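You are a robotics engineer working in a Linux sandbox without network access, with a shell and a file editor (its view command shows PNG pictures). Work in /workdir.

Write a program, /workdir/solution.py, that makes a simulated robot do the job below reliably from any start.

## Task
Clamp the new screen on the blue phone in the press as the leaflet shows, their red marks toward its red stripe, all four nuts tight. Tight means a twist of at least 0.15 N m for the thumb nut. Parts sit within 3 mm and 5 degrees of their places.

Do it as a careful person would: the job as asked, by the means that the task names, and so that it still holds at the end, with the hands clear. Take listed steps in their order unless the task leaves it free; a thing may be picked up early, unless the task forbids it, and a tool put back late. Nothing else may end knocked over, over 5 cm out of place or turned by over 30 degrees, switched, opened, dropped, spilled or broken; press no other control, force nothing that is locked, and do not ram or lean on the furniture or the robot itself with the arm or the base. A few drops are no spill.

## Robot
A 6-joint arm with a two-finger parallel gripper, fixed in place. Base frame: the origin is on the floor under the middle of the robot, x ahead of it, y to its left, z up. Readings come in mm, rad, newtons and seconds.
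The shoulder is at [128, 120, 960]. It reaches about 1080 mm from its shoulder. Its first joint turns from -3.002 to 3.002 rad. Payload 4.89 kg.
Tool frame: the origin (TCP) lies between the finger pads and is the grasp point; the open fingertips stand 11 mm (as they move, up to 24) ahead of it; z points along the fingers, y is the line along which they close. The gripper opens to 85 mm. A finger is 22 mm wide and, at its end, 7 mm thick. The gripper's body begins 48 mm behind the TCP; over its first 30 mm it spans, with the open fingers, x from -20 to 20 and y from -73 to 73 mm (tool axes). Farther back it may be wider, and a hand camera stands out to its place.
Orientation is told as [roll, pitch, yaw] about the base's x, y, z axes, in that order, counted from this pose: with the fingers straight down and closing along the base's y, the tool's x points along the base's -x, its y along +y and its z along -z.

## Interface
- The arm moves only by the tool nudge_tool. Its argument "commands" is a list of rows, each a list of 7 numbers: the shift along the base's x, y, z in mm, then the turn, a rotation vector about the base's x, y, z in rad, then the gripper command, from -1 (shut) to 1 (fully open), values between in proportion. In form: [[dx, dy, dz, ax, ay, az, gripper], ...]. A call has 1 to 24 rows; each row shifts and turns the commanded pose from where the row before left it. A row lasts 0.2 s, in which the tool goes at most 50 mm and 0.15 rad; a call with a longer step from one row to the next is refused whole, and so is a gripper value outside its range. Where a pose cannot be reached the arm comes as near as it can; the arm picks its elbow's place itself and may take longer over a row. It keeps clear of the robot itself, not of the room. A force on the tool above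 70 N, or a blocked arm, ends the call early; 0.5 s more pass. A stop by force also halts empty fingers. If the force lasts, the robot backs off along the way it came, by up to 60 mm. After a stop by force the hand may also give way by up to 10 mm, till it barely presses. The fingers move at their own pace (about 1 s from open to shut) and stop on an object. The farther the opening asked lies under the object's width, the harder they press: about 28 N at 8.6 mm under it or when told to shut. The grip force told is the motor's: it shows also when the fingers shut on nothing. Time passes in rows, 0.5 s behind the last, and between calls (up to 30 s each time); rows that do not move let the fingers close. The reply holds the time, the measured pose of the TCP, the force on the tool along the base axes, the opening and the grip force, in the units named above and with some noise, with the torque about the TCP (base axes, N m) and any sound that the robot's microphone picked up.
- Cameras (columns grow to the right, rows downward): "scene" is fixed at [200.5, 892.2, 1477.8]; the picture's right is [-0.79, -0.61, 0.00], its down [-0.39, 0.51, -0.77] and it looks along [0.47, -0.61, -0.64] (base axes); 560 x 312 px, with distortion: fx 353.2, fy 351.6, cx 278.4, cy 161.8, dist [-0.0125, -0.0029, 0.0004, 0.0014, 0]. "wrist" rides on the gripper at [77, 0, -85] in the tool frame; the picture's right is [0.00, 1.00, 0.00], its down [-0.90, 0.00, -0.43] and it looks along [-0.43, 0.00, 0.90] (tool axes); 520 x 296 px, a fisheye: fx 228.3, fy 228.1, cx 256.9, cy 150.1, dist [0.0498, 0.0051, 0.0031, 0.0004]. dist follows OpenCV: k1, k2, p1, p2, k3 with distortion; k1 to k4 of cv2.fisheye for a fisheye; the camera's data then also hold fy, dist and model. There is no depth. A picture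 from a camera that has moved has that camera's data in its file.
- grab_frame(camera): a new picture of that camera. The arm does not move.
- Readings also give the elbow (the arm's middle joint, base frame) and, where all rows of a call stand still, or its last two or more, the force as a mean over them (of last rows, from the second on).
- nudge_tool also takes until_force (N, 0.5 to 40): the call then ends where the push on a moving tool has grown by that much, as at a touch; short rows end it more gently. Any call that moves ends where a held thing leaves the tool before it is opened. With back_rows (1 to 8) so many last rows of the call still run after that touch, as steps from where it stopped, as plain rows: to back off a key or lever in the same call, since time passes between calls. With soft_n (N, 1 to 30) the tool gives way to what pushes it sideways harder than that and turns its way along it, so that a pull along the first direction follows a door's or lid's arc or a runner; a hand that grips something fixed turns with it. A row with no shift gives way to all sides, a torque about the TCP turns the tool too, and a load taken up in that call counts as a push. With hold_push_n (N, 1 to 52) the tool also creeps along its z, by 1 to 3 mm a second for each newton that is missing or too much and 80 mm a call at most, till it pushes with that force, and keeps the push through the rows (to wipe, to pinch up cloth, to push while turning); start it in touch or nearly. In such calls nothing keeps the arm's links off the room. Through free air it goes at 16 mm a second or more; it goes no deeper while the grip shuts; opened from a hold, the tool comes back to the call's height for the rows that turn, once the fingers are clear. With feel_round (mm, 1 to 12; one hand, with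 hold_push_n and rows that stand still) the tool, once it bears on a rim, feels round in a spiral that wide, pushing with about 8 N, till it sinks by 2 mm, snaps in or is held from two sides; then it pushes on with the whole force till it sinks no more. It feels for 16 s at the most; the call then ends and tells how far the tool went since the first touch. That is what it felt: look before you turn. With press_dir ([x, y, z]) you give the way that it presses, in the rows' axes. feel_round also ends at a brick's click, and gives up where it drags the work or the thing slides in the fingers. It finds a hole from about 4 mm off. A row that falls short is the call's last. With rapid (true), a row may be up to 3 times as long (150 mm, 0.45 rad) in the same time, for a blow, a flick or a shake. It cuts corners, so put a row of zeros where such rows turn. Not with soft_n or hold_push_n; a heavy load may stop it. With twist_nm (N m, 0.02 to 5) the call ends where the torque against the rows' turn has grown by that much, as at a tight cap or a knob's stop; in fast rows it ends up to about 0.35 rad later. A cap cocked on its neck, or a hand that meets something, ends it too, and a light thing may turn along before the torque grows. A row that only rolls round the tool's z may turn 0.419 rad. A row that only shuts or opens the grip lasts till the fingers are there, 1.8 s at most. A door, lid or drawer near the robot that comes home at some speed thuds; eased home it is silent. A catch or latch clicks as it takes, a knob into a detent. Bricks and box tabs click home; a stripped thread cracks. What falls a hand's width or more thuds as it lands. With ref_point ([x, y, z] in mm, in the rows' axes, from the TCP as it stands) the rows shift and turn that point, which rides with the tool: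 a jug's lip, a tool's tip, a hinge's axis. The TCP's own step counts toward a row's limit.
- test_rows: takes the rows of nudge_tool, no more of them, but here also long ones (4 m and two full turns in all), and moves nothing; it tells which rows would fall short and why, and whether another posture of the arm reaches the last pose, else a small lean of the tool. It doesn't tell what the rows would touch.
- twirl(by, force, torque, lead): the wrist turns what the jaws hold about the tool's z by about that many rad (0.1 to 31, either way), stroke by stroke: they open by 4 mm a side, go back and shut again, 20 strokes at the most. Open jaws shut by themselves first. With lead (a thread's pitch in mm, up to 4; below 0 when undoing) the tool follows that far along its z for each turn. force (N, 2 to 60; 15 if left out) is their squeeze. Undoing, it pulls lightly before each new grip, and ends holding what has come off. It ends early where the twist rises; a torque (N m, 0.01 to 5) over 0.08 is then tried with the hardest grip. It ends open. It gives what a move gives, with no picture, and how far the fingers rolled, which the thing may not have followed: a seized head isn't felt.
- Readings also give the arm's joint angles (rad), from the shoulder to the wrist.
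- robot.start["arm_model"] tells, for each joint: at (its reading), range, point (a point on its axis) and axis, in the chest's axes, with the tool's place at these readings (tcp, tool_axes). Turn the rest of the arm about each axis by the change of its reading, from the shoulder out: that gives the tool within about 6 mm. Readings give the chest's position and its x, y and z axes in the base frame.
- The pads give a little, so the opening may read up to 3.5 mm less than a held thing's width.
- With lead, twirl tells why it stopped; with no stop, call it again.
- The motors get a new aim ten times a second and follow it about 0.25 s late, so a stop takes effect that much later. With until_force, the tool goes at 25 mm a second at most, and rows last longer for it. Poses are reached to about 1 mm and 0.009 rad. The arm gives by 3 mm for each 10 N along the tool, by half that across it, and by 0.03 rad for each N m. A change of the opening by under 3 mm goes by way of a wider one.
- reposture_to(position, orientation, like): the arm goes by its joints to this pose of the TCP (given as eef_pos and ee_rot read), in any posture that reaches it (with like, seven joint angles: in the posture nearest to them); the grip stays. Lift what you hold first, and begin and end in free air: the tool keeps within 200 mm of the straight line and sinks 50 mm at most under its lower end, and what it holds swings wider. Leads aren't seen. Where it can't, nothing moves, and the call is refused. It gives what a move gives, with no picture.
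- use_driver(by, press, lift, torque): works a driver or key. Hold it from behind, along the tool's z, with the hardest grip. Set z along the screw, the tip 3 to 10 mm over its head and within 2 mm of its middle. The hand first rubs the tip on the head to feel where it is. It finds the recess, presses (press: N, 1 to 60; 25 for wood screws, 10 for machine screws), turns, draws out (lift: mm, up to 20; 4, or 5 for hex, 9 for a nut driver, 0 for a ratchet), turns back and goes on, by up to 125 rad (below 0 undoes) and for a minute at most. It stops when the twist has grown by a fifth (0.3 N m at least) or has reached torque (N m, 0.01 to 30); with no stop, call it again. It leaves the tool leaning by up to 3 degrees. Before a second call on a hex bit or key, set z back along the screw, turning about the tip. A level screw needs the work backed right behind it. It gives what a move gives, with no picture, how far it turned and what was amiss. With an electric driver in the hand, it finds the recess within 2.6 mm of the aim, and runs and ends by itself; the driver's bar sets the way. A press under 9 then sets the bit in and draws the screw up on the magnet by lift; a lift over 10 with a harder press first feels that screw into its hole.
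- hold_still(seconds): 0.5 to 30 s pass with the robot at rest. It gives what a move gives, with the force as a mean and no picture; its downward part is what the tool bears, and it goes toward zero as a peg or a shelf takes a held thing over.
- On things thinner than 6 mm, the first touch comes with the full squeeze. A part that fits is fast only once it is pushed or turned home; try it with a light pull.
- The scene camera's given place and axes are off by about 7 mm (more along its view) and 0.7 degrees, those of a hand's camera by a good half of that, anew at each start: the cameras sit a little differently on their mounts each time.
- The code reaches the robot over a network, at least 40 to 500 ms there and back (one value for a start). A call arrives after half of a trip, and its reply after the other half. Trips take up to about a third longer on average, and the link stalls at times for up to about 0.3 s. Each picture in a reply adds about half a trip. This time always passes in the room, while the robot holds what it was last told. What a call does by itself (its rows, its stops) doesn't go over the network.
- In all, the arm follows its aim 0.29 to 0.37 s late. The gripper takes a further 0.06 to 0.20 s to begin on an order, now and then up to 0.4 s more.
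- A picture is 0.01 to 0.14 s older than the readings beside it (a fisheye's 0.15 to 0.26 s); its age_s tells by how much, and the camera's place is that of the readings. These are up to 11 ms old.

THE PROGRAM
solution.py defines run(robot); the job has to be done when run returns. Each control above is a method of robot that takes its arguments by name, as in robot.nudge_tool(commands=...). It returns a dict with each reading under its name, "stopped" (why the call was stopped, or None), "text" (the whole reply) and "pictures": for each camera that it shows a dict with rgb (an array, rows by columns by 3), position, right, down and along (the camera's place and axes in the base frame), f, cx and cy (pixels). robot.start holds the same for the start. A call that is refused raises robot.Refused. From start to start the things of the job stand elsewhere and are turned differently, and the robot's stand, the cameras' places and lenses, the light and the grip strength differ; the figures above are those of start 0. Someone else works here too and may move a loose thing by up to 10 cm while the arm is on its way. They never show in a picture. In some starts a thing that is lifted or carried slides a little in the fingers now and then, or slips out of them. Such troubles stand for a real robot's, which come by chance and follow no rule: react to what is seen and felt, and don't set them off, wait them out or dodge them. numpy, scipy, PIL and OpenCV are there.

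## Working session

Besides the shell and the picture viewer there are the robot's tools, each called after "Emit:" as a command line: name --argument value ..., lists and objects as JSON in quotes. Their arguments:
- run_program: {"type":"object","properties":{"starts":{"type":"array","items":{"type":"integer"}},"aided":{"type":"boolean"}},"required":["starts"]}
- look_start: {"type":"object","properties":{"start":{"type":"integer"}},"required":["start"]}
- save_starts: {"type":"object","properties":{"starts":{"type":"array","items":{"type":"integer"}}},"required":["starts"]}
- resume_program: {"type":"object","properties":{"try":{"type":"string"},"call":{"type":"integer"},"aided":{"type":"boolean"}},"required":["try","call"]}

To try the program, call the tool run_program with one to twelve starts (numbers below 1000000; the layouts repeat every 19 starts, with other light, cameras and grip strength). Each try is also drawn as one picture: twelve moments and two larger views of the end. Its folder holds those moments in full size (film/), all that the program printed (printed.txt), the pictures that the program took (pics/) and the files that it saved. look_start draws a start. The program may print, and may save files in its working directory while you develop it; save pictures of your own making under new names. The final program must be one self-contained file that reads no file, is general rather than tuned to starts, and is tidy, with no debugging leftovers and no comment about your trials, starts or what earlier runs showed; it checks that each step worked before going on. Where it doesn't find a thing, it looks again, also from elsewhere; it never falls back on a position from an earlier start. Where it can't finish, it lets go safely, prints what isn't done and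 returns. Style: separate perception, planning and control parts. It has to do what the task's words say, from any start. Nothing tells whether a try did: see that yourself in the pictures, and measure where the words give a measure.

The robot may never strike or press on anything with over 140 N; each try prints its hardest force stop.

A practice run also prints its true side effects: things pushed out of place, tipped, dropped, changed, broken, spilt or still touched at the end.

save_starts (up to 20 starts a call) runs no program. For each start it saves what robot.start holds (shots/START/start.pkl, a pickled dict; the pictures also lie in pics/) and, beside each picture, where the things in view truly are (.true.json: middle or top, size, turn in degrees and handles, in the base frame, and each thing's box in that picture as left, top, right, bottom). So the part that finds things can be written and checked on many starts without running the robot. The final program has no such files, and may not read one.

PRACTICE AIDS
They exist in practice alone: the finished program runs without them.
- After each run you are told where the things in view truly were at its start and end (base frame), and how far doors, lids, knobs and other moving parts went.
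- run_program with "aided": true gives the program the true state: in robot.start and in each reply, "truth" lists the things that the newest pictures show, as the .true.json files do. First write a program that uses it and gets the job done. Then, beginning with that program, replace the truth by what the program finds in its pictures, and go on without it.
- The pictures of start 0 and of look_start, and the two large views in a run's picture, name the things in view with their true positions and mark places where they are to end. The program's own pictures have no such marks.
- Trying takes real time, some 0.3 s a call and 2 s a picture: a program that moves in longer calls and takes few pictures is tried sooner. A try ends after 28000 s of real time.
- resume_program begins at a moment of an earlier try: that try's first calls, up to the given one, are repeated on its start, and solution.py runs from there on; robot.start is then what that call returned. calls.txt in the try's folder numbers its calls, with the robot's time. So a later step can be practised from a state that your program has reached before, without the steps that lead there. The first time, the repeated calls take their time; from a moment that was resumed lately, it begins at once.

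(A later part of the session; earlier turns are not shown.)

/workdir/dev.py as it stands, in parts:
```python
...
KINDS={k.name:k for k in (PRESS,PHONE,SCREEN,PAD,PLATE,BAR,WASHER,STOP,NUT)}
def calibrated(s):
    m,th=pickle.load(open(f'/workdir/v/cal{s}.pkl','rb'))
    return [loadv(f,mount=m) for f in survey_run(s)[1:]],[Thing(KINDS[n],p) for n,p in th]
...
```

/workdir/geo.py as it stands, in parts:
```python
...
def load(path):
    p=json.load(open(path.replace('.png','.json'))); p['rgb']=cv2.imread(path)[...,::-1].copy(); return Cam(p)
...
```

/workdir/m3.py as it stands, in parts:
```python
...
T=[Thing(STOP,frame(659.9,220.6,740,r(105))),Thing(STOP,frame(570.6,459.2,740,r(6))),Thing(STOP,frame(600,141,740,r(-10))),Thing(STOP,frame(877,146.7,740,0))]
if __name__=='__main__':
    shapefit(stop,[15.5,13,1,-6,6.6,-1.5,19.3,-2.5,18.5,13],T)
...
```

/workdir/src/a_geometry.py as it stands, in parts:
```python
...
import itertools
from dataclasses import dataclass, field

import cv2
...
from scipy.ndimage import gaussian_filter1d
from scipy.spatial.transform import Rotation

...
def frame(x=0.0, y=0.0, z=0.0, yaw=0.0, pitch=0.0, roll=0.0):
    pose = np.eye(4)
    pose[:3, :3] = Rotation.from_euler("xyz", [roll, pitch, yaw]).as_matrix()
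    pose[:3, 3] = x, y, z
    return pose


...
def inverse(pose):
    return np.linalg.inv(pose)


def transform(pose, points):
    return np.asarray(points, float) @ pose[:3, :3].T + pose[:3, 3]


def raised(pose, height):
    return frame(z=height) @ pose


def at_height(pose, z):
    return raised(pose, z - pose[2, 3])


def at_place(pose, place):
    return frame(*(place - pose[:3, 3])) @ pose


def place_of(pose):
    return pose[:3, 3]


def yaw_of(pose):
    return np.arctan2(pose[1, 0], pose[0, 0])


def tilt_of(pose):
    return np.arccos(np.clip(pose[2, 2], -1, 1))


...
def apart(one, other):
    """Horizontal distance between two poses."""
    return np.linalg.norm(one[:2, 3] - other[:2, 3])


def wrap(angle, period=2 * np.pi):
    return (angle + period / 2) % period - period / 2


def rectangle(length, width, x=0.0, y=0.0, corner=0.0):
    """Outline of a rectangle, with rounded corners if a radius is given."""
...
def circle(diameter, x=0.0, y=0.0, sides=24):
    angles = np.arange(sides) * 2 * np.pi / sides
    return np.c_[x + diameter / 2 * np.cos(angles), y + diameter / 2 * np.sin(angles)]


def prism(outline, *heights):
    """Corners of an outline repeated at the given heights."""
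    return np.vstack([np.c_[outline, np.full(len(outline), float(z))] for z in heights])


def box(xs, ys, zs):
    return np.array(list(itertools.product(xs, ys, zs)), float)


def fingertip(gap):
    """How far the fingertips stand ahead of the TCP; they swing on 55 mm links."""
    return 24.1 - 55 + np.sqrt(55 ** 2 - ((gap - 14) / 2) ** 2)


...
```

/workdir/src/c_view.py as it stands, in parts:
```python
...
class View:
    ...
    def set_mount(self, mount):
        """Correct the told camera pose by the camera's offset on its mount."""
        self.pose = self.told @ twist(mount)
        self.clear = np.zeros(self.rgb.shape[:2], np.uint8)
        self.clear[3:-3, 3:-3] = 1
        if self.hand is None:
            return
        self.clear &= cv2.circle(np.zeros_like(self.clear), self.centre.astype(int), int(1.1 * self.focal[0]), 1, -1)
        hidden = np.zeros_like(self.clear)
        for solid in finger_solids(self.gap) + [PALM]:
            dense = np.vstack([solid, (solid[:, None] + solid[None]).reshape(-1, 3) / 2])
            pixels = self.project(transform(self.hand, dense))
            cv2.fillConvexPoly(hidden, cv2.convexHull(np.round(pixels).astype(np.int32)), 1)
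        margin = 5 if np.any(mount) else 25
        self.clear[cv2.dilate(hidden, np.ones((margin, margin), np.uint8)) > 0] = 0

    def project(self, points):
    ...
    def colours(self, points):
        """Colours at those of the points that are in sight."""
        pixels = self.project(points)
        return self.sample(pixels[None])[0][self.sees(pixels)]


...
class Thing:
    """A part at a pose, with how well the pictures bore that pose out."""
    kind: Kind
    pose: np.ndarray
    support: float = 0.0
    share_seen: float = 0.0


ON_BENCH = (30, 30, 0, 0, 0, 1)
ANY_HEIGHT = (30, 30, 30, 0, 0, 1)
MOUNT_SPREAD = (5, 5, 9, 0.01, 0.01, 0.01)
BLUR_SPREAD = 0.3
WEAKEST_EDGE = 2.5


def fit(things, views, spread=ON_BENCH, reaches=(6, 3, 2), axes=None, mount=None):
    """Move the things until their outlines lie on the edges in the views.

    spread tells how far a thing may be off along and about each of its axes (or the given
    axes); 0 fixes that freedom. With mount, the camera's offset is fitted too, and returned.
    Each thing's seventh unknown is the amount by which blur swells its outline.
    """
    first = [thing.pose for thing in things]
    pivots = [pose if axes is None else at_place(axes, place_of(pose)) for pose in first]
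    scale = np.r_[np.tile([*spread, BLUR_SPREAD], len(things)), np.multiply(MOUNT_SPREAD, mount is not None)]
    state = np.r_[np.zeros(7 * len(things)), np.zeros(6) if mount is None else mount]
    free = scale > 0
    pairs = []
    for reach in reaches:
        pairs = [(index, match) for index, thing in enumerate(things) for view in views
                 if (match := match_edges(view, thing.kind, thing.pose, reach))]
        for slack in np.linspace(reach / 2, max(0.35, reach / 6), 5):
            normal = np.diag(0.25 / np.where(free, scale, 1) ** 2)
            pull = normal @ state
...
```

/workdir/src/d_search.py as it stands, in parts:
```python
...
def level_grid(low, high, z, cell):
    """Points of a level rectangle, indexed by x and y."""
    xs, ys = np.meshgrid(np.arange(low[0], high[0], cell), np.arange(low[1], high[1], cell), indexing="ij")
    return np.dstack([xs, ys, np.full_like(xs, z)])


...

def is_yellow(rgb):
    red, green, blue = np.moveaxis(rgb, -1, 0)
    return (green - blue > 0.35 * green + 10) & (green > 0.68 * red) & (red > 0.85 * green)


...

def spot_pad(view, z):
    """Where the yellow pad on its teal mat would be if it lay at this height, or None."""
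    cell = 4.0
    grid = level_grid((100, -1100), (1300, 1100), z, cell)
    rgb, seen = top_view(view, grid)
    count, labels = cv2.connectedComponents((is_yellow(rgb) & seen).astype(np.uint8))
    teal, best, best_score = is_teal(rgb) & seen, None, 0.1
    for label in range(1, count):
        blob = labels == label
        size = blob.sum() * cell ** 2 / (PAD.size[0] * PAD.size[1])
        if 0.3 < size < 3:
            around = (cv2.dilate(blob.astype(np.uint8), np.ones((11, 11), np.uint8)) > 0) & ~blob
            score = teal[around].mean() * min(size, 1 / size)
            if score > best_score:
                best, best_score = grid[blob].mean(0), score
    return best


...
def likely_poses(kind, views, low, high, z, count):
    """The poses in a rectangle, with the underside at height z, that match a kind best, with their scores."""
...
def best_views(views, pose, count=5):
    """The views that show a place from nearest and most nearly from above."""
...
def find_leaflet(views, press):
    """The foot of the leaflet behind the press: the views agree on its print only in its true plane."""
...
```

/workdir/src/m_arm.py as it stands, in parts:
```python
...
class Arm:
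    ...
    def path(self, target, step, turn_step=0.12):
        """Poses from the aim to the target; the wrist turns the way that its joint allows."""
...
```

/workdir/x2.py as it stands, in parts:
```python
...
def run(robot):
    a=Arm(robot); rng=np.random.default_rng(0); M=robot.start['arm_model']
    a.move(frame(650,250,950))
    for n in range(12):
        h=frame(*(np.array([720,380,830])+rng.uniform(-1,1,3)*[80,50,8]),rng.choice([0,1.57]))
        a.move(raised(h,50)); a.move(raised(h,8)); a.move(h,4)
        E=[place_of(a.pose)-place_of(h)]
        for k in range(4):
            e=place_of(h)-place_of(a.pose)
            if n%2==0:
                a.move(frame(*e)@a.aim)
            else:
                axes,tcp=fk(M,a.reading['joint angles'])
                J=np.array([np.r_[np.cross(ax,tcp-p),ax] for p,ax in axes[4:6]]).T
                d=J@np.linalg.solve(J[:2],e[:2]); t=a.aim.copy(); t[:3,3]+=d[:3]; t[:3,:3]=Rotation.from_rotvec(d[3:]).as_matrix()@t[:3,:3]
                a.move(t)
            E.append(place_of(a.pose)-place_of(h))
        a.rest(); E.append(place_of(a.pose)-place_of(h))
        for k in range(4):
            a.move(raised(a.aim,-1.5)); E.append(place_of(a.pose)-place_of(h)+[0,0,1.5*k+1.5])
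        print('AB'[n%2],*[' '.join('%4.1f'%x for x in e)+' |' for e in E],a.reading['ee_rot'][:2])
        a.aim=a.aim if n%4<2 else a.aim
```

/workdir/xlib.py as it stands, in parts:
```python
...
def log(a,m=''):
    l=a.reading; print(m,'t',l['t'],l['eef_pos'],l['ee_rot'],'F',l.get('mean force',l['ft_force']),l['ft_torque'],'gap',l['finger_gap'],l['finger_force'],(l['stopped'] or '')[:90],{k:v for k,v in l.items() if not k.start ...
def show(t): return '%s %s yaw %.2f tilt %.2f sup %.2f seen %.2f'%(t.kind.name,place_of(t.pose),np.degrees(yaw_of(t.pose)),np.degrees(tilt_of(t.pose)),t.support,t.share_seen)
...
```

View /workdir/v/a.png

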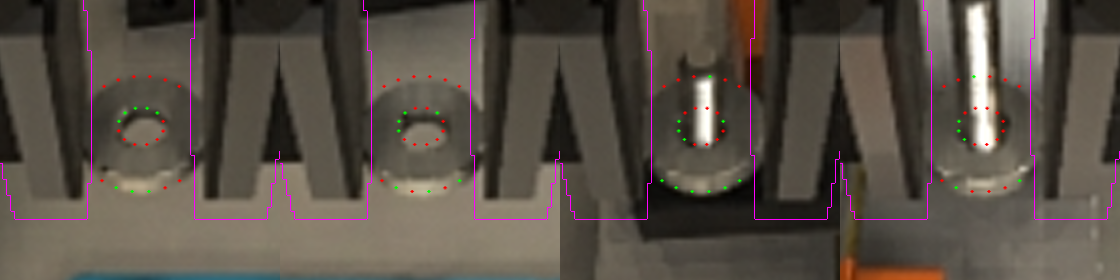

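```bash
cd /workdir; python3 - <<'EOF'
s=open('src/a_geometry.py').read()
s=s[:s.index("def fingertip(gap):")]
s=s.replace("from scipy.spatial","from scipy.optimize import linear_sum_assignment\nfrom scipy.spatial")
s=s.replace("from dataclasses import dataclass, field\n","from dataclasses import dataclass, replace\nfrom functools import lru_cache\n")
s+='''def fill_in(corners, spacing):
    """Points on all the lines between a convex piece's corners."""
    return np.vstack([np.linspace(one, other, int(np.linalg.norm(other - one) / spacing) + 2)
                      for one, other in itertools.combinations(corners, 2)])


def fingertip(gap):
    """How far the fingertips stand ahead of the TCP; they swing on 55 mm links."""
    return 24.1 - 55 + np.sqrt(55 ** 2 - ((gap - 14) / 2) ** 2)


def finger_solids(gap):
    """Convex pieces of both fingers in the hand frame: pad, knuckle and links."""
    end, half = -fingertip(gap), gap / 2
    knee = (63 + 0.1 * gap, 62 + 0.28 * gap)
    links = [(half + 2, end + 38), (half + 32, end + 44), knee, (35, 90), (13, 75), (13, 60)]
    one = [box((-11, 11), (half, half + 7), (end, end + 38)),
           box((-8, 8), (half + 7, half + 14), (end + 12, end + 38)),
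           np.array([(x, y, z) for x in (-19, 19) for y, z in links], float)]
    return one + [solid * [1, -1, 1] for solid in one]


OPEN = 85.0
PALM = box((-32, 32), (-38, 38), (62, 75))
UPPER_HAND = [box((-115, -40), (-25, 25), (70, 125)), box((35, 62), (-20, 20), (80, 130)),
              prism(circle(84, sides=8), 75, 200)]


@dataclass
class Edge:
    """A convex piece whose outline shows in pictures, and the colour change to look for there.

    With a sign, the first mix of red, green and blue is higher (+1) or lower (-1) inside the
    outline. With sign 0 any change in the mixes counts.
    """
    corners: np.ndarray
    mixes: tuple
    sign: int = 0
    solid: bool = True


def printed(outline, z, mixes, sign):
    """A flat mark or the mouth of a hole."""
    return Edge(prism(outline, z), mixes, sign, solid=False)


@dataclass(eq=False)
class Kind:
    """A kind of part, which looks the same after a turn by its period (0 if it is round).

    The colour test holds at the patch's points. The fingers close across the part's width,
    with their tips at one of the given heights over its underside.
    """
    name: str
    size: tuple
    period: float
    edges: list
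    patch: np.ndarray
    colour_test: object
    tips: tuple = ()
    shifts: tuple = (0,)


@dataclass(eq=False)
class Seat:
    """Where a part belongs in the press's frame, and how far above that it meets its guides."""
    kind: Kind
    pose: np.ndarray
    entry: float


def is_orange(rgb):
    red, green, blue = np.moveaxis(rgb, -1, 0)
    return (red > 1.3 * green) & (red > 1.8 * blue)


def is_yellow(rgb):
    red, green, blue = np.moveaxis(rgb, -1, 0)
    return (green - blue > 0.35 * green + 10) & (green > 0.68 * red) & (red > 0.85 * green)


def is_brass(rgb):
    red, green, blue = np.moveaxis(rgb, -1, 0)
    return (blue < 0.7 * green) & (green > 0.54 * red) & (red > 0.85 * green)


def is_teal(rgb):
    red, green, blue = np.moveaxis(rgb, -1, 0)
    return (green - red > 0.2 * green + 5) & (blue - red > 0.2 * blue + 5)


def is_blue(rgb):
    return rgb[..., 2] > 1.1 * rgb[..., 0]


def is_grey(rgb):
    return rgb.min(-1) > 0.55 * rgb.max(-1)


'''
open('src/a_geometry.py','w').write(s)
EOF
cat > src/b_parts.py <<'EOF'
RED = ((1, -0.5, -0.5),)
BRIGHT = ((0.4, 0.4, 0.2),)
RED_ONLY = ((1, 0, 0),)
YELLOW = ((0.5, 0.5, -1),)
BRASS = ((0.5, 0.5, -1), (0.12, 0.12, 0.12))
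ANY_COLOUR = ((0.6, 0, 0), (0, 0.6, 0), (0, 0, 0.6))

FULL_TURN = 2 * np.pi
SLAB = rectangle(130, 58, corner=4)
SLAB_PATCH = rectangle(60, 20)
SLAB_SHIFTS = (0, 6, -6, 12, -12, -25)
RED_MARK = rectangle(7.5, 32, 59)
STOP_HOLE = -6.0
STOP_FIN = np.array([(x, y, z) for y in (-0.5, 13) for x, z in ((1, 16), (-1, 16), (-0.3, 18.6), (-2, 18.6))])

# A corner stop's hole is in its (-x, -y) corner and its notch opens toward (+x, +y).
STOP = Kind("corner stop", (26, 26, 19), FULL_TURN, [
    Edge(box((-13, 1), (-13, 13), (0, 16.2)), RED, 1),
    Edge(box((-13, 13), (-13, 1), (0, 16.2)), RED, 1),
    Edge(STOP_FIN, RED, 1),
    Edge(STOP_FIN[:, [1, 0, 2]], RED, 1),
    printed(rectangle(6.5, 6.5, STOP_HOLE, STOP_HOLE), 16.2, RED_ONLY, -1)],
    prism([(-8, 6), (6, -8), (-5, 4), (4, -5)], 16), is_orange, tips=(3, 8, 13), shifts=(0, 4, -4))
# The phone and the screen have their red marks toward +x.
PHONE = Kind("blue phone", (130, 58, 8), FULL_TURN, [
    printed(RED_MARK, 8, RED, 1),
    printed(rectangle(122, 50), 8, BRIGHT, 1),
    printed(rectangle(63, 45, -6.4), 8, BRIGHT, -1),
    printed(rectangle(15.4, 16.2, -49.3), 8, RED, 1),
    printed(rectangle(20, 27, 40.1, 8), 8, RED, 1)],
    box((-30, 0, 30), (-27.3, 27.3), (8,)), is_blue, tips=(1.5,), shifts=SLAB_SHIFTS)
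SCREEN = Kind("new screen", (130, 58, 2), FULL_TURN, [
    printed(RED_MARK, 2, RED, 1),
    Edge(prism(SLAB, 0, 2), ANY_COLOUR)],
    prism(SLAB_PATCH, 2), is_grey, tips=(-1,), shifts=SLAB_SHIFTS)
PAD = Kind("rubber pad", (130, 58, 5), np.pi, [Edge(prism(SLAB, 0, 5), YELLOW, 1)],
           prism(SLAB_PATCH, 5), is_yellow, tips=(0,), shifts=SLAB_SHIFTS)
PLATE = Kind("pressure plate", (130, 58, 8), np.pi, [Edge(prism(SLAB, 0, 8), ANY_COLOUR)],
             prism(SLAB_PATCH, 8), is_grey, tips=(0,), shifts=SLAB_SHIFTS)
BAR = Kind("clamp bar", (116, 20, 9), np.pi, [
    Edge(prism(rectangle(116, 19.8), 0, 9), BRIGHT, -1),
    printed(circle(7, 48, sides=12), 9, BRIGHT, -1),
    printed(circle(7, -48, sides=12), 9, BRIGHT, -1)],
    prism(rectangle(60, 6), 9), is_grey, tips=(1.5,), shifts=(0, 12, -12, 25, -25))
WASHER = Kind("washer", (18, 18, 4), 0, [
    Edge(prism(circle(18), 0.6, 3.8), RED_ONLY, 1),
    printed(circle(6.7, sides=12), 3.8, RED_ONLY, -1)],
    prism(circle(12.5, sides=6), 4), is_grey, tips=(0,))
NUT = Kind("thumb nut", (26, 26, 16), 0, [
    Edge(np.vstack([prism(circle(25.2), 6, 15), prism(circle(23.6), 16)]), BRASS),
    printed(circle(6.2, sides=12), 16, RED_ONLY, -1)],
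    prism(circle(16, sides=6), 16), is_brass, tips=(5, 9, 13), shifts=(0, 4, -4))

# The press's frame lies in the middle of its top face, with x toward the red stripe.
PRESS = Kind("press", (200, 130, 12), FULL_TURN, [
    printed(rectangle(9, 44, 90.5), 0, RED, 1),
    Edge(prism(rectangle(199.8, 129.7, corner=6), -0.2), BRIGHT)],
    prism(rectangle(3, 30, 90.5), 0), is_orange)
PEGS = [frame(-72.4, -36.4), frame(72.4, -36.4, 0, np.pi / 2),
        frame(72.4, 36.4, 0, np.pi), frame(-72.4, 36.4, 0, -np.pi / 2)]
PEG_SIZE = (6, 6, 10)
STUDS = [(30, 48), (-30, -48), (30, -48), (-30, 48)]
STUD_SIZE = (6, 6, 42)
THREAD_PITCH = 1.0

# The leaflet's frame lies in the middle of its foot, with x toward its back.
LEAFLET_SIZE = (420.0, 297.0)
LEAFLET_LEAN = np.radians(20)

STEPS = [
    [Seat(STOP, peg @ frame(-STOP_HOLE, -STOP_HOLE), 10) for peg in PEGS],
    [Seat(PHONE, frame(), 19)],
    [Seat(SCREEN, frame(z=8), 11)],
    [Seat(PAD, frame(z=10), 9)],
    [Seat(PLATE, frame(z=15), 4)],
    [Seat(BAR, frame(x, 0, 23, np.pi / 2), 19) for x in (30, -30)],
    [Seat(WASHER, frame(x, y, 32), 10) for x, y in STUDS],
    [Seat(NUT, frame(x, y, 36), 6) for x, y in STUDS]]
EOF
python3 - <<'EOF'
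s=open('/workdir/src/d_search.py').read()
a=s.index('def is_yellow'); b=s.index('def spot_pad')
s=s[:a]+s[b:]
s+='''

def sight_line_at(view, point, z):
    """Where the camera's line of sight through a point has the height z."""
    eye = place_of(view.pose)
    return eye + (point - eye) * (z - eye[2]) / (point[2] - eye[2])


def find_press(views, spotter, spot):
    """The press and the pad beside it, given a spot that lay in line with the pad in one view."""
    matches = []
    for z in np.arange(-150, 150, 10) + spot[2]:
        middle = sight_line_at(spotter, spot, z)[:2]
        matches += likely_poses(PAD, views, middle - 60, middle + 60, z, 1)
    pad = max(matches, key=lambda match: match[0])[1]
    score, press = likely_poses(PRESS, views, pad[:2, 3] - 320, pad[:2, 3] + 320, pad[2, 3], 1)[0]
    things = [Thing(PRESS, press), Thing(PAD, pad)]
    fit(things, views, ANY_HEIGHT)
    return things if score > 0.5 and all(has_colour(thing, views) for thing in things) else None


def calibrate(views, landmarks):
    """The hand camera's offset on its mount, from how the landmarks show in views from all sides."""
    return fit(landmarks, views, ANY_HEIGHT, (16, 11, 7, 4, 2, 2), mount=np.zeros(6))


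def has_colour(thing, views):
    """Whether a thing has its kind's colour; glare may spoil it in most of the views."""
    samples = [view.colours(transform(thing.pose, thing.kind.patch)) for view in views]
    votes = [thing.kind.colour_test(np.median(colours, axis=0)) for colours in samples if len(colours)]
    return bool(votes) and np.mean(votes) > 0.3


def measure(kind, pose, views, levels):
    """The thing near a pose. It lies flat on one of the levels unless the views say otherwise."""
    thing = Thing(kind, pose)
    fit([thing], views, ANY_HEIGHT, (5, 3, 2))
    askew = replace(thing)
    fit([askew], views, ANY_POSE, (5, 3, 2))
    if tilt_of(askew.pose) > 0.05 and askew.support > thing.support + 0.08:
        return askew
    level = min(levels, key=lambda z: abs(z - thing.pose[2, 3]))
    if abs(level - thing.pose[2, 3]) < 1.8:
        thing.pose = at_height(thing.pose, level)
        fit([thing], views, ON_BENCH, (2,))
    return thing


def track(thing, view):
    """Correct a thing's pose from a close view. Tells whether the thing is still there."""
    seen = replace(thing)
    fit([seen], [view], ON_BENCH, (6, 3, 2))
    if seen.support < FAIR_SUPPORT or seen.share_seen < 0.3:
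        return False
    thing.pose = seen.pose
    return True


def find_in_hand(kind, view, in_hand):
    """A held part's pose in the hand frame, from where it was last; it may have slid or swung."""
    if kind is WASHER:
        kind = replace(kind, edges=[replace(edge, sign=0) for edge in kind.edges])
    tries = []
    for slide, sag, swing in itertools.product((0, 4, -4), (0, -4), (0, 0.12, -0.12)):
        thing = Thing(kind, view.hand @ at_place(frame(pitch=swing) @ in_hand, place_of(in_hand) + [slide, 0, sag]))
        fit([thing], [view], IN_FINGERS, (4, 2), axes=view.hand)
        tries.append((thing.support - (0.06 if tries else 0), thing))
        if tries[0][0] > 0.85:
            break
    best = max(tries, key=lambda entry: entry[0])[1]
    return replace(best, pose=inverse(view.hand) @ best.pose)
'''
open('/workdir/src/d_search.py','w').write(s)
s=open('/workdir/src/c_view.py').read()
s=s.replace('''    """A part at a pose, with how well the pictures bore that pose out."""
    kind: Kind
    pose: np.ndarray
    support: float = 0.0
    share_seen: float = 0.0
''','''    """A part at a pose, with how well the pictures bore that pose out, and its seat once it is mounted."""
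    kind: Kind
    pose: np.ndarray
    support: float = 0.0
    share_seen: float = 0.0
    seat: Seat = None
''')
s=s.replace("ANY_HEIGHT = (30, 30, 30, 0, 0, 1)\n","ANY_HEIGHT = (30, 30, 30, 0, 0, 1)\nANY_POSE = (30, 30, 30, 0.3, 0.3, 1)\nIN_FINGERS = (2, 0.5, 1, 0, 0.05, 0.02)\n")
s=s.replace("WEAKEST_EDGE = 2.5\n","WEAKEST_EDGE = 2.5\nFAIR_SUPPORT = 0.6\n")
s=s.replace("""    scale = np.r_[np.tile([*spread, BLUR_SPREAD], len(things)), np.multiply(MOUNT_SPREAD, mount is not None)]
""","""    scale = np.concatenate([(*spread[:5], spread[5] * bool(thing.kind.period), BLUR_SPREAD) for thing in things]
                           + [np.multiply(MOUNT_SPREAD, mount is not None)])
""")
s=s.replace("""            dense = np.vstack([solid, (solid[:, None] + solid[None]).reshape(-1, 3) / 2])
            pixels = self.project(transform(self.hand, dense))
""","""            pixels = self.project(transform(self.hand, fill_in(solid, 20)))
""")
open('/workdir/src/c_view.py','w').write(s)
EOF
cat > src/e_scene.py <<'EOF'


class Scene:
    """What is known of the bench: the press, the leaflet and the parts."""

    def __init__(self, press, leaflet):
        self.press, self.leaflet = press, leaflet
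        self.things = []
        self.rests = []

    @property
    def bench(self):
        return self.press[2, 3] - PRESS.size[2]

    @property
    def levels(self):
        """The bench, and the risers of the mats, which are level with the press's top."""
        return [self.bench, self.press[2, 3]]

    def loose(self, kind):
        return [thing for thing in self.things if thing.kind is kind and thing.seat is None]

    def vacant(self, seats):
        return [seat for seat in seats if all(thing.seat is not seat for thing in self.things)]

    def sits_in(self, thing, seat):
        miss = inverse(self.press @ seat.pose) @ thing.pose
        askew = abs(wrap(yaw_of(miss), thing.kind.period)) if thing.kind.period else 0.0
        return np.linalg.norm(place_of(miss)) < 2.0 and max(askew, tilt_of(miss)) < 0.085

    def could_hold(self, kind, pose):
        """Whether a part could lie here: not on the leaflet, nor in another part."""
        behind, aside, _ = place_of(inverse(self.leaflet) @ pose)
        if behind > 0 and abs(aside) < LEAFLET_SIZE[0] / 2:
            return False
        return not any(apart(thing.pose, pose) < min(kind.size[1], thing.kind.size[1]) / 2
                       and abs(thing.pose[2, 3] - pose[2, 3]) < (15 if thing.seat is None else 1.5)
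                       for thing in self.things)

    def search(self, kind, count, views, middle, half, heights):
        """Add up to so many parts of a kind that the views show within a rectangle."""
        low, high = np.subtract(middle, half), np.add(middle, half)
        found = []
        for z in heights:
            for score, pose in likely_poses(kind, views, low, high, z, count + 8):
                near = best_views(views, pose)
                if score > 0.4 and near and self.could_hold(kind, pose) and has_colour(Thing(kind, pose), near):
                    found.append(measure(kind, pose, near, self.levels))
        for thing in sorted(found, key=lambda thing: -thing.support):
            if count and thing.support > FAIR_SUPPORT + 0.1 and self.could_hold(kind, thing.pose):
                self.things.append(thing)
                count -= 1

    def take_stock(self, views):
        """Find anew all the parts that aren't mounted yet."""
        self.things = [thing for thing in self.things if thing.seat is not None]
        stack = max([thing.pose[2, 3] + thing.kind.size[2] for thing in self.things], default=self.press[2, 3])
        for seats in STEPS:
            kind = seats[0].kind
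            usual_first = self.levels if kind in (STOP, BAR, NUT) else self.levels[::-1]
            for half, heights in ((WORK_AREA, usual_first[:1]), (WORK_AREA, usual_first[1:]),
                                  ((120, 90), np.arange(stack + 5, self.press[2, 3], -8))):
                missing = len(self.vacant(seats)) - len(self.loose(kind))
                if missing:
                    self.search(kind, missing, views, self.press[:2, 3], half, heights)
        if not self.rests:
            self.rests = [replace(thing) for thing in self.things]
EOF
sed -i 's/^class Scene:/WORK_AREA = (290, 420)\n\n\nclass Scene:/' src/e_scene.py
cat > src/g_plan.py <<'EOF'


# ======================================================================================
# Planning
# ======================================================================================

PLAY = 9.0
HOVER = 45.0
LEAST_CLEARANCE = 1.2
GOOD_CLEARANCE = 6.0
TRAVEL_CLEARANCE = 10.0
PUT_ASIDE_COST = 150.0
IMPOSSIBLE = 1e4


class Reach:
    """Which hand poses the arm reaches, from the lengths of its links."""

    def __init__(self, start):
        model = start["arm_model"]
        base, shoulder, _, elbow, wrist, bend, flange = np.array(model["point"])
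        lateral = np.array(model["axis"][1])
        self.base = base + start["chest position"]
        self.length = sum(np.linalg.norm(np.cross(link, lateral)) for link in (elbow - shoulder, wrist - elbow))
        self.offset = (bend - base) @ lateral
        self.wrist_link = (flange - bend) @ model["axis"][5]
        self.hand_length = (model["tcp"] - bend) @ model["axis"][6]
        self.wrist_range = model["range"][6][1]

    def wrist_centre(self, hand):
        return transform(hand, (0, 0, self.hand_length)) - self.base

    def bearing(self, hand):
        """The angle of the first joint."""
        centre = self.wrist_centre(hand)
        return np.arctan2(centre[1], centre[0]) - np.arcsin(self.offset / np.linalg.norm(centre[:2]))

    def wound_yaw(self, hand):
        """The hand's yaw, counted the way that the last joint has to turn."""
        return self.bearing(hand) + wrap(yaw_of(hand) - self.bearing(hand))

    def covers(self, hand):
        bearing = self.bearing(hand)
        lateral = np.array([-np.sin(bearing), np.cos(bearing), 0])
        outward = np.cross(lateral, hand[:3, 2])
        outward /= np.linalg.norm(outward)
        stretch = np.linalg.norm(self.wrist_centre(hand) - self.offset * lateral - self.wrist_link * outward)
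        return stretch < self.length - 12 and abs(wrap(yaw_of(hand) - bearing)) < self.wrist_range - 0.15

    def pulled_in(self, hand):
        """The pose, moved toward the robot as far as is needed to reach it."""
        inward = (self.base - place_of(hand)) * [1, 1, 0]
        poses = (frame(*share * inward) @ hand for share in np.arange(0, 0.5, 0.01))
        return next((pose for pose in poses if self.covers(pose)), hand)

    def between(self, start, end, step, turn_step=0.12):
        """Evenly spaced poses from one pose to another."""
        ends = np.array([[*place_of(pose), self.wound_yaw(pose),
                          *Rotation.from_matrix(pose[:3, :3]).as_euler("xyz")[1::-1]] for pose in (start, end)])
        change = ends[1] - ends[0]
        count = int(np.ceil(max(np.linalg.norm(change[:3]) / step, np.abs(change[3:]).sum() / turn_step, 1)))
        return [frame(*values) for values in np.linspace(*ends, count + 1)]


class Block:
    """A box that stands on a pose's origin."""

    def __init__(self, pose, size):
        self.half = np.array(size) / 2
        self.to_own = inverse(pose @ frame(z=self.half[2]))
        self.top = transform(pose, prism(rectangle(*size[:2]), size[2]))[:, 2].max()

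    def distances(self, points):
        outside = np.abs(transform(self.to_own, points)) - self.half
        return np.linalg.norm(np.maximum(outside, 0), axis=-1) + np.minimum(outside.max(-1), 0)


def obstacles(scene, without=None):
    """Blocks for all that stands on the bench. The leaflet's block has a margin and runs on behind the mat."""
    width, height = LEAFLET_SIZE
    leaning = scene.leaflet @ frame(pitch=LEAFLET_LEAN) @ frame(100 - 4, width / 2 - 5, -80)
    return [Block(leaning, (200, 2 * width, height + 85)),
            Block(scene.press @ frame(z=-PRESS.size[2]), PRESS.size),
            *(Block(scene.press @ peg, PEG_SIZE) for peg in PEGS),
            *(Block(scene.press @ frame(x, y), STUD_SIZE) for x, y in STUDS),
            *(Block(thing.pose, thing.kind.size) for thing in scene.things if thing is not without)]


@lru_cache
def hand_points(*gaps):
    """Points that outline the hand with its fingers at each of these gaps."""
    points = np.vstack([fill_in(solid, 4) for gap in gaps for solid in finger_solids(gap)]
                       + [fill_in(solid, 10) for solid in UPPER_HAND + [PALM]])
    return points[np.unique(np.round(points / 3), axis=0, return_index=True)[1]]


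def part_points(kind):
    return fill_in(prism(rectangle(*kind.size[:2]), 0, kind.size[2]), 5)


def clearance(hand, points, blocks, enough=25.0):
    """The least distance from points that ride with the hand to the blocks."""
    points = transform(hand, points)
    least = enough
    for block in blocks:
        if block.distances(place_of(hand)) < 140:
            low = points[points[:, 2] < block.top + least]
            least = block.distances(low).min(initial=least)
    return least


def clearance_cost(hand, kind, underside, blocks):
    """The cost of closing or opening the fingers round a part here; what lies under the part doesn't count."""
    width = kind.size[1]
    room = clearance(hand, hand_points(width, width + PLAY), [block for block in blocks if block.top > underside + 1])
    return IMPOSSIBLE if room < LEAST_CLEARANCE else 3 * max(GOOD_CLEARANCE - room, 0)


@dataclass
class Grasp:
    """The hand's pose in a part's frame, and the part's pose in the hand once the pads have squared it."""
    hand: np.ndarray
    in_hand: np.ndarray
    cost: float


@lru_cache
def grasps_of(kind):
    """All the ways to hold a kind of part, the plainest first."""
    turns = {STOP: 4, WASHER: 24, NUT: 24}.get(kind, 2)
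    width, grasps = kind.size[1], []
    for turn, tip, shift, pitch, roll in itertools.product(
            np.arange(turns) * FULL_TURN / turns, kind.tips, kind.shifts,
            (0, 7, -7, 13, -13, 19, -19, 25, -25, 31, -31), (0, 5, -5, 9, -9, 13, -13) if kind is BAR else (0,)):
        cost = abs(pitch) + 2.5 * abs(roll) + abs(shift) + 3 * (tip - kind.tips[0])
        pitch, roll = np.radians([pitch, roll])
        if kind is STOP:
            shift += STOP_HOLE * (np.cos(turn) + np.sin(turn))
        height = tip + 11 * abs(np.sin(pitch)) + ((width + PLAY) / 2 + 7) * abs(np.sin(roll))
        at_tips = frame(yaw=turn) @ frame(shift, 0, height, 0, pitch)
        sunk = frame(z=fingertip(width) - width / 2 * abs(np.sin(roll)))
        grasps.append(Grasp(at_tips @ frame(roll=roll) @ frame(z=fingertip(width)), inverse(at_tips @ sunk), cost))
    return sorted(grasps, key=lambda grasp: grasp.cost)


def alike_poses(kind, pose):
    """The poses in which a part looks just as in this one."""
    return [pose @ frame(yaw=turn) for turn in np.arange(0, FULL_TURN - 0.01, kind.period or FULL_TURN / 12)]


class Planner:
    """Chooses parts, grasps, places to let go and ways between them."""

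    def __init__(self, scene, reach):
        self.scene, self.reach = scene, reach

    def visit_cost(self, hand, kind, underside, blocks):
        """The cost of coming down to a hand pose round a part; the camera does best on the robot's side."""
        if not (self.reach.covers(hand) and self.reach.covers(raised(hand, HOVER + 15))):
            return IMPOSSIBLE
        return clearance_cost(hand, kind, underside, blocks) + 1.5 * abs(yaw_of(hand))

    def seating(self, in_hand, seat, blocks=None):
        """The cost and the hand pose of putting a held part in its seat."""
        if seat.kind is NUT and (tilt_of(in_hand) > 0.07 or np.linalg.norm(in_hand[:2, 3]) > 1.6):
            return IMPOSSIBLE, None
        goal = self.scene.press @ seat.pose
        blocks = blocks or obstacles(self.scene)
        hands = [pose @ inverse(in_hand) for pose in alike_poses(seat.kind, goal)]
        best = IMPOSSIBLE, None
        for hand in sorted(hands, key=lambda hand: abs(yaw_of(hand))):
            if 1.5 * abs(yaw_of(hand)) < best[0]:
                cost = self.visit_cost(hand, seat.kind, goal[2, 3], blocks)
                best = (cost, hand) if cost < best[0] else best
        return best

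    def best_grasps(self, thing, seats):
        """For each seat the cheapest grasp with its cost, and whether the part can go straight there."""
        blocks = obstacles(self.scene, without=thing)
        best = [(IMPOSSIBLE, None, False)] * len(seats)
        for grasp in grasps_of(thing.kind):
            if grasp.cost >= max(entry[0] for entry in best):
                break
            picking = grasp.cost + self.visit_cost(thing.pose @ grasp.hand, thing.kind, thing.pose[2, 3], blocks)
            for index, seat in enumerate(seats):
                if picking < best[index][0]:
                    seating = self.seating(grasp.in_hand, seat, blocks)[0]
                    if picking + min(seating, PUT_ASIDE_COST) < best[index][0]:
                        best[index] = picking + min(seating, PUT_ASIDE_COST), grasp, seating < IMPOSSIBLE
        return best

    def next_move(self, things, seats):
        """The part to take next with its grasp and its seat, or None if none can be taken."""
        options = [self.best_grasps(thing, seats) for thing in things]
        pairs = zip(*linear_sum_assignment([[entry[0] for entry in row] for row in options]))
        row, column = min(pairs, key=lambda pair: options[pair[0]][pair[1]][0])
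        grasp = options[row][column][1]
        return grasp and (things[row], grasp, seats[column])

    def free_places(self, kind):
        """Poses where a part can lie, on risers if it came from some, those near the robot first."""
        rests = self.scene.rests
        risers = [rest.pose for rest in rests if rest.kind.size[:2] == kind.size[:2]
                  and abs(rest.pose[2, 3] - self.scene.press[2, 3]) < 1]
        on_bench = np.array([rest.pose[:2, 3] for rest in rests if abs(rest.pose[2, 3] - self.scene.bench) < 1]
                            + [self.scene.press[:2, 3]], np.float32)
        area = cv2.convexHull(on_bench)
        mats = [Block(at_height(rest.pose, self.scene.bench), np.add(rest.kind.size, 24))
                for rest in rests if rest.pose[2, 3] > self.scene.bench + 1]
        spots = [frame(*point) for point in level_grid(on_bench.min(0), on_bench.max(0), self.scene.bench, 10).reshape(-1, 3)
                 if cv2.pointPolygonTest(area, point[:2].tolist(), True) > 0]
        spots = [pose @ frame(yaw=yaw) for pose in spots for yaw in (0, np.pi / 2)
                 if clearance(pose @ frame(yaw=yaw), part_points(kind), mats) > 8]
        middle = self.scene.press @ frame(-120, -110)
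        return sorted(risers, key=lambda pose: pose[0, 3]) + sorted(spots, key=lambda pose: apart(pose, middle))

    def putting_aside(self, kind, in_hand):
        """The hand pose that sets a held part down where it can be taken afresh, or None."""
        blocks, points = obstacles(self.scene), part_points(kind)
        places = self.free_places(kind)
        for room in (18, 8):
            for place in places:
                if clearance(place, points, blocks) < room or not self.reach.covers(frame(*place_of(place) + [0, 0, 80])):
                    continue
                turns = alike_poses(kind, place) if kind.period < FULL_TURN else [place, place @ frame(yaw=np.pi)]
                hands = [pose @ inverse(in_hand) for pose in turns]
                cost, hand = min(((self.visit_cost(hand, kind, place[2, 3], blocks), hand) for hand in hands),
                                 key=lambda entry: entry[0])
                if cost < IMPOSSIBLE:
                    return hand
        return None

    def route(self, start, end, points, step):
        """Poses from over the start to over the end, each raised enough to clear all that stands there."""
        blocks = obstacles(self.scene)
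        poses = self.reach.between(start, end, step)
        needs = np.array([next((lift for lift in range(0, 300, 6) if clearance(
            raised(pose, lift), points, blocks, TRAVEL_CLEARANCE) >= TRAVEL_CLEARANCE), 300) for pose in poses])
        index = np.arange(len(poses))
        lifts = (needs - 12 * np.maximum(np.abs(index[:, None] - index) - 1, 0)).max(1)
        lifts = np.minimum(np.maximum.accumulate(lifts), np.maximum.accumulate(lifts[::-1])[::-1])
        return [raised(pose, lift) for pose, lift in zip(poses, lifts)]


def survey_poses(middle, yaw=0.0):
    """Hand poses from which the camera sees the whole work area round a point."""
    spots = [(-100, 230), (10, 170), (10, 0), (-110, 40), (-110, -140), (20, -150), (60, -300), (-100, -310)]
    return [frame(middle[0] + x, middle[1] + y, middle[2] + 190, yaw) for x, y in spots]


def circling_poses(middle):
    """Hand poses from which the camera sees a point closely from many sides."""
    sides = [(-90, 0, 0), (-90, -25, 0), (0, 0, 25), (0, 0, 0), (0, 0, -25), (90, -25, 0), (90, 0, 0), (150, 0, 0)]
    return [frame(*middle, 0, pitch, roll) @ frame(yaw=yaw) @ frame(25, 0, 120) for yaw, pitch, roll in np.radians(sides)]
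EOF
cat > t6.py <<'EOF'
from dev import *
import time,os
def scene_of(s):
    f=f'v/scene{s}.pkl'
    if not os.path.exists(f):
        V,th=calibrated(s); sc=Scene(th[0].pose,find_leaflet(V,th[0].pose)); sc.take_stock(V)
        pickle.dump((sc.press,sc.leaflet,[(t.kind.name,t.pose,t.support) for t in sc.things]),open(f,'wb'))
    p,l,th=pickle.load(open(f,'rb')); sc=Scene(p,l); sc.things=[Thing(KINDS[n],q,u) for n,q,u in th]; sc.rests=[replace(t) for t in sc.things]
    return sc
if __name__=='__main__':
  for s in map(int,sys.argv[1:]):
    t0=time.time(); sc=scene_of(s); t1=time.time()
    pl=Planner(sc,Reach(pickle.load(open(f'shots/{s%19}/start.pkl','rb'))))
    out=[]
    for seats in STEPS:
        kind=seats[0].kind
        for k in range(8):
            if not sc.vacant(seats): break
            if not sc.loose(kind): out.append('MISSING '+kind.name); break
            mv=pl.next_move(sc.loose(kind),sc.vacant(seats))
            if not mv: out.append('STUCK %s %s'%(kind.name,[place_of(inverse(sc.press)@t.pose).round() for t in sc.loose(kind)])); break
            th,g,seat=mv; sc.things.remove(th)
            c,h=pl.seating(g.in_hand,seat); c0=pl.visit_cost(th.pose@g.hand,kind,th.pose[2,3],obstacles(sc))
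            e=np.degrees(Rotation.from_matrix(g.hand[:3,:3]).as_euler('xyz'))
            tag='%s(c%d r%d p%d k%d s%d)'%(kind.name.split()[-1],g.cost,round(e[0]),round(e[1]),c0,c)
            if h is None:
                h=pl.putting_aside(kind,g.in_hand); out.append('ASIDE '+tag+(' NOPLACE' if h is None else str(place_of(inverse(sc.press)@h).round())))
                if h is None: break
                th.pose=h@g.in_hand
            else:
                th.pose=sc.press@seat.pose; th.seat=seat
                if g.cost>0 or c0>8 or c>8: out.append(tag)
            sc.things.append(th)
    print(s,len(sc.rests),'minsup %.2f'%min(t.support for t in sc.rests),'%.0f+%.0fs'%(t1-t0,time.time()-t1),*out,flush=True)
EOF
export OMP_NUM_THREADS=1 OPENBLAS_NUM_THREADS=1; time (python3 t6.py $(seq 19 28) > v/o1 & python3 t6.py $(seq 29 37) > v/o2; wait); cat v/o1 v/o2
```

```text
Traceback (most recent call last):
  File "/workdir/t6.py", line 12, in <module>
    t0=time.time(); sc=scene_of(s); t1=time.time()
                       ~~~~~~~~^^^
  File "/workdir/t6.py", line 6, in scene_of
    V,th=calibrated(s); sc=Scene(th[0].pose,find_leaflet(V,th[0].pose)); sc.take_stock(V)
         ~~~~~~~~~~^^^
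  File "/workdir/dev.py", line 45, in calibrated
    return [loadv(f,mount=m) for f in survey_run(s)[1:]],[Thing(KINDS[n],p) for n,p in th]
                                                                ~~~~~^^^
KeyError: 'yellow rubber pad'
Traceback (most recent call last):
  File "/workdir/t6.py", line 12, in <module>
    t0=time.time(); sc=scene_of(s); t1=time.time()
                       ~~~~~~~~^^^
  File "/workdir/t6.py", line 6, in scene_of
    V,th=calibrated(s); sc=Scene(th[0].pose,find_leaflet(V,th[0].pose)); sc.take_stock(V)
         ~~~~~~~~~~^^^
  File "/workdir/dev.py", line 45, in calibrated
    return [loadv(f,mount=m) for f in survey_run(s)[1:]],[Thing(KINDS[n],p) for n,p in th]
                                                                ~~~~~^^^
KeyError: 'yellow rubber pad'

real	0m2.184s
user	0m2.907s
sys	0m0.426s
```

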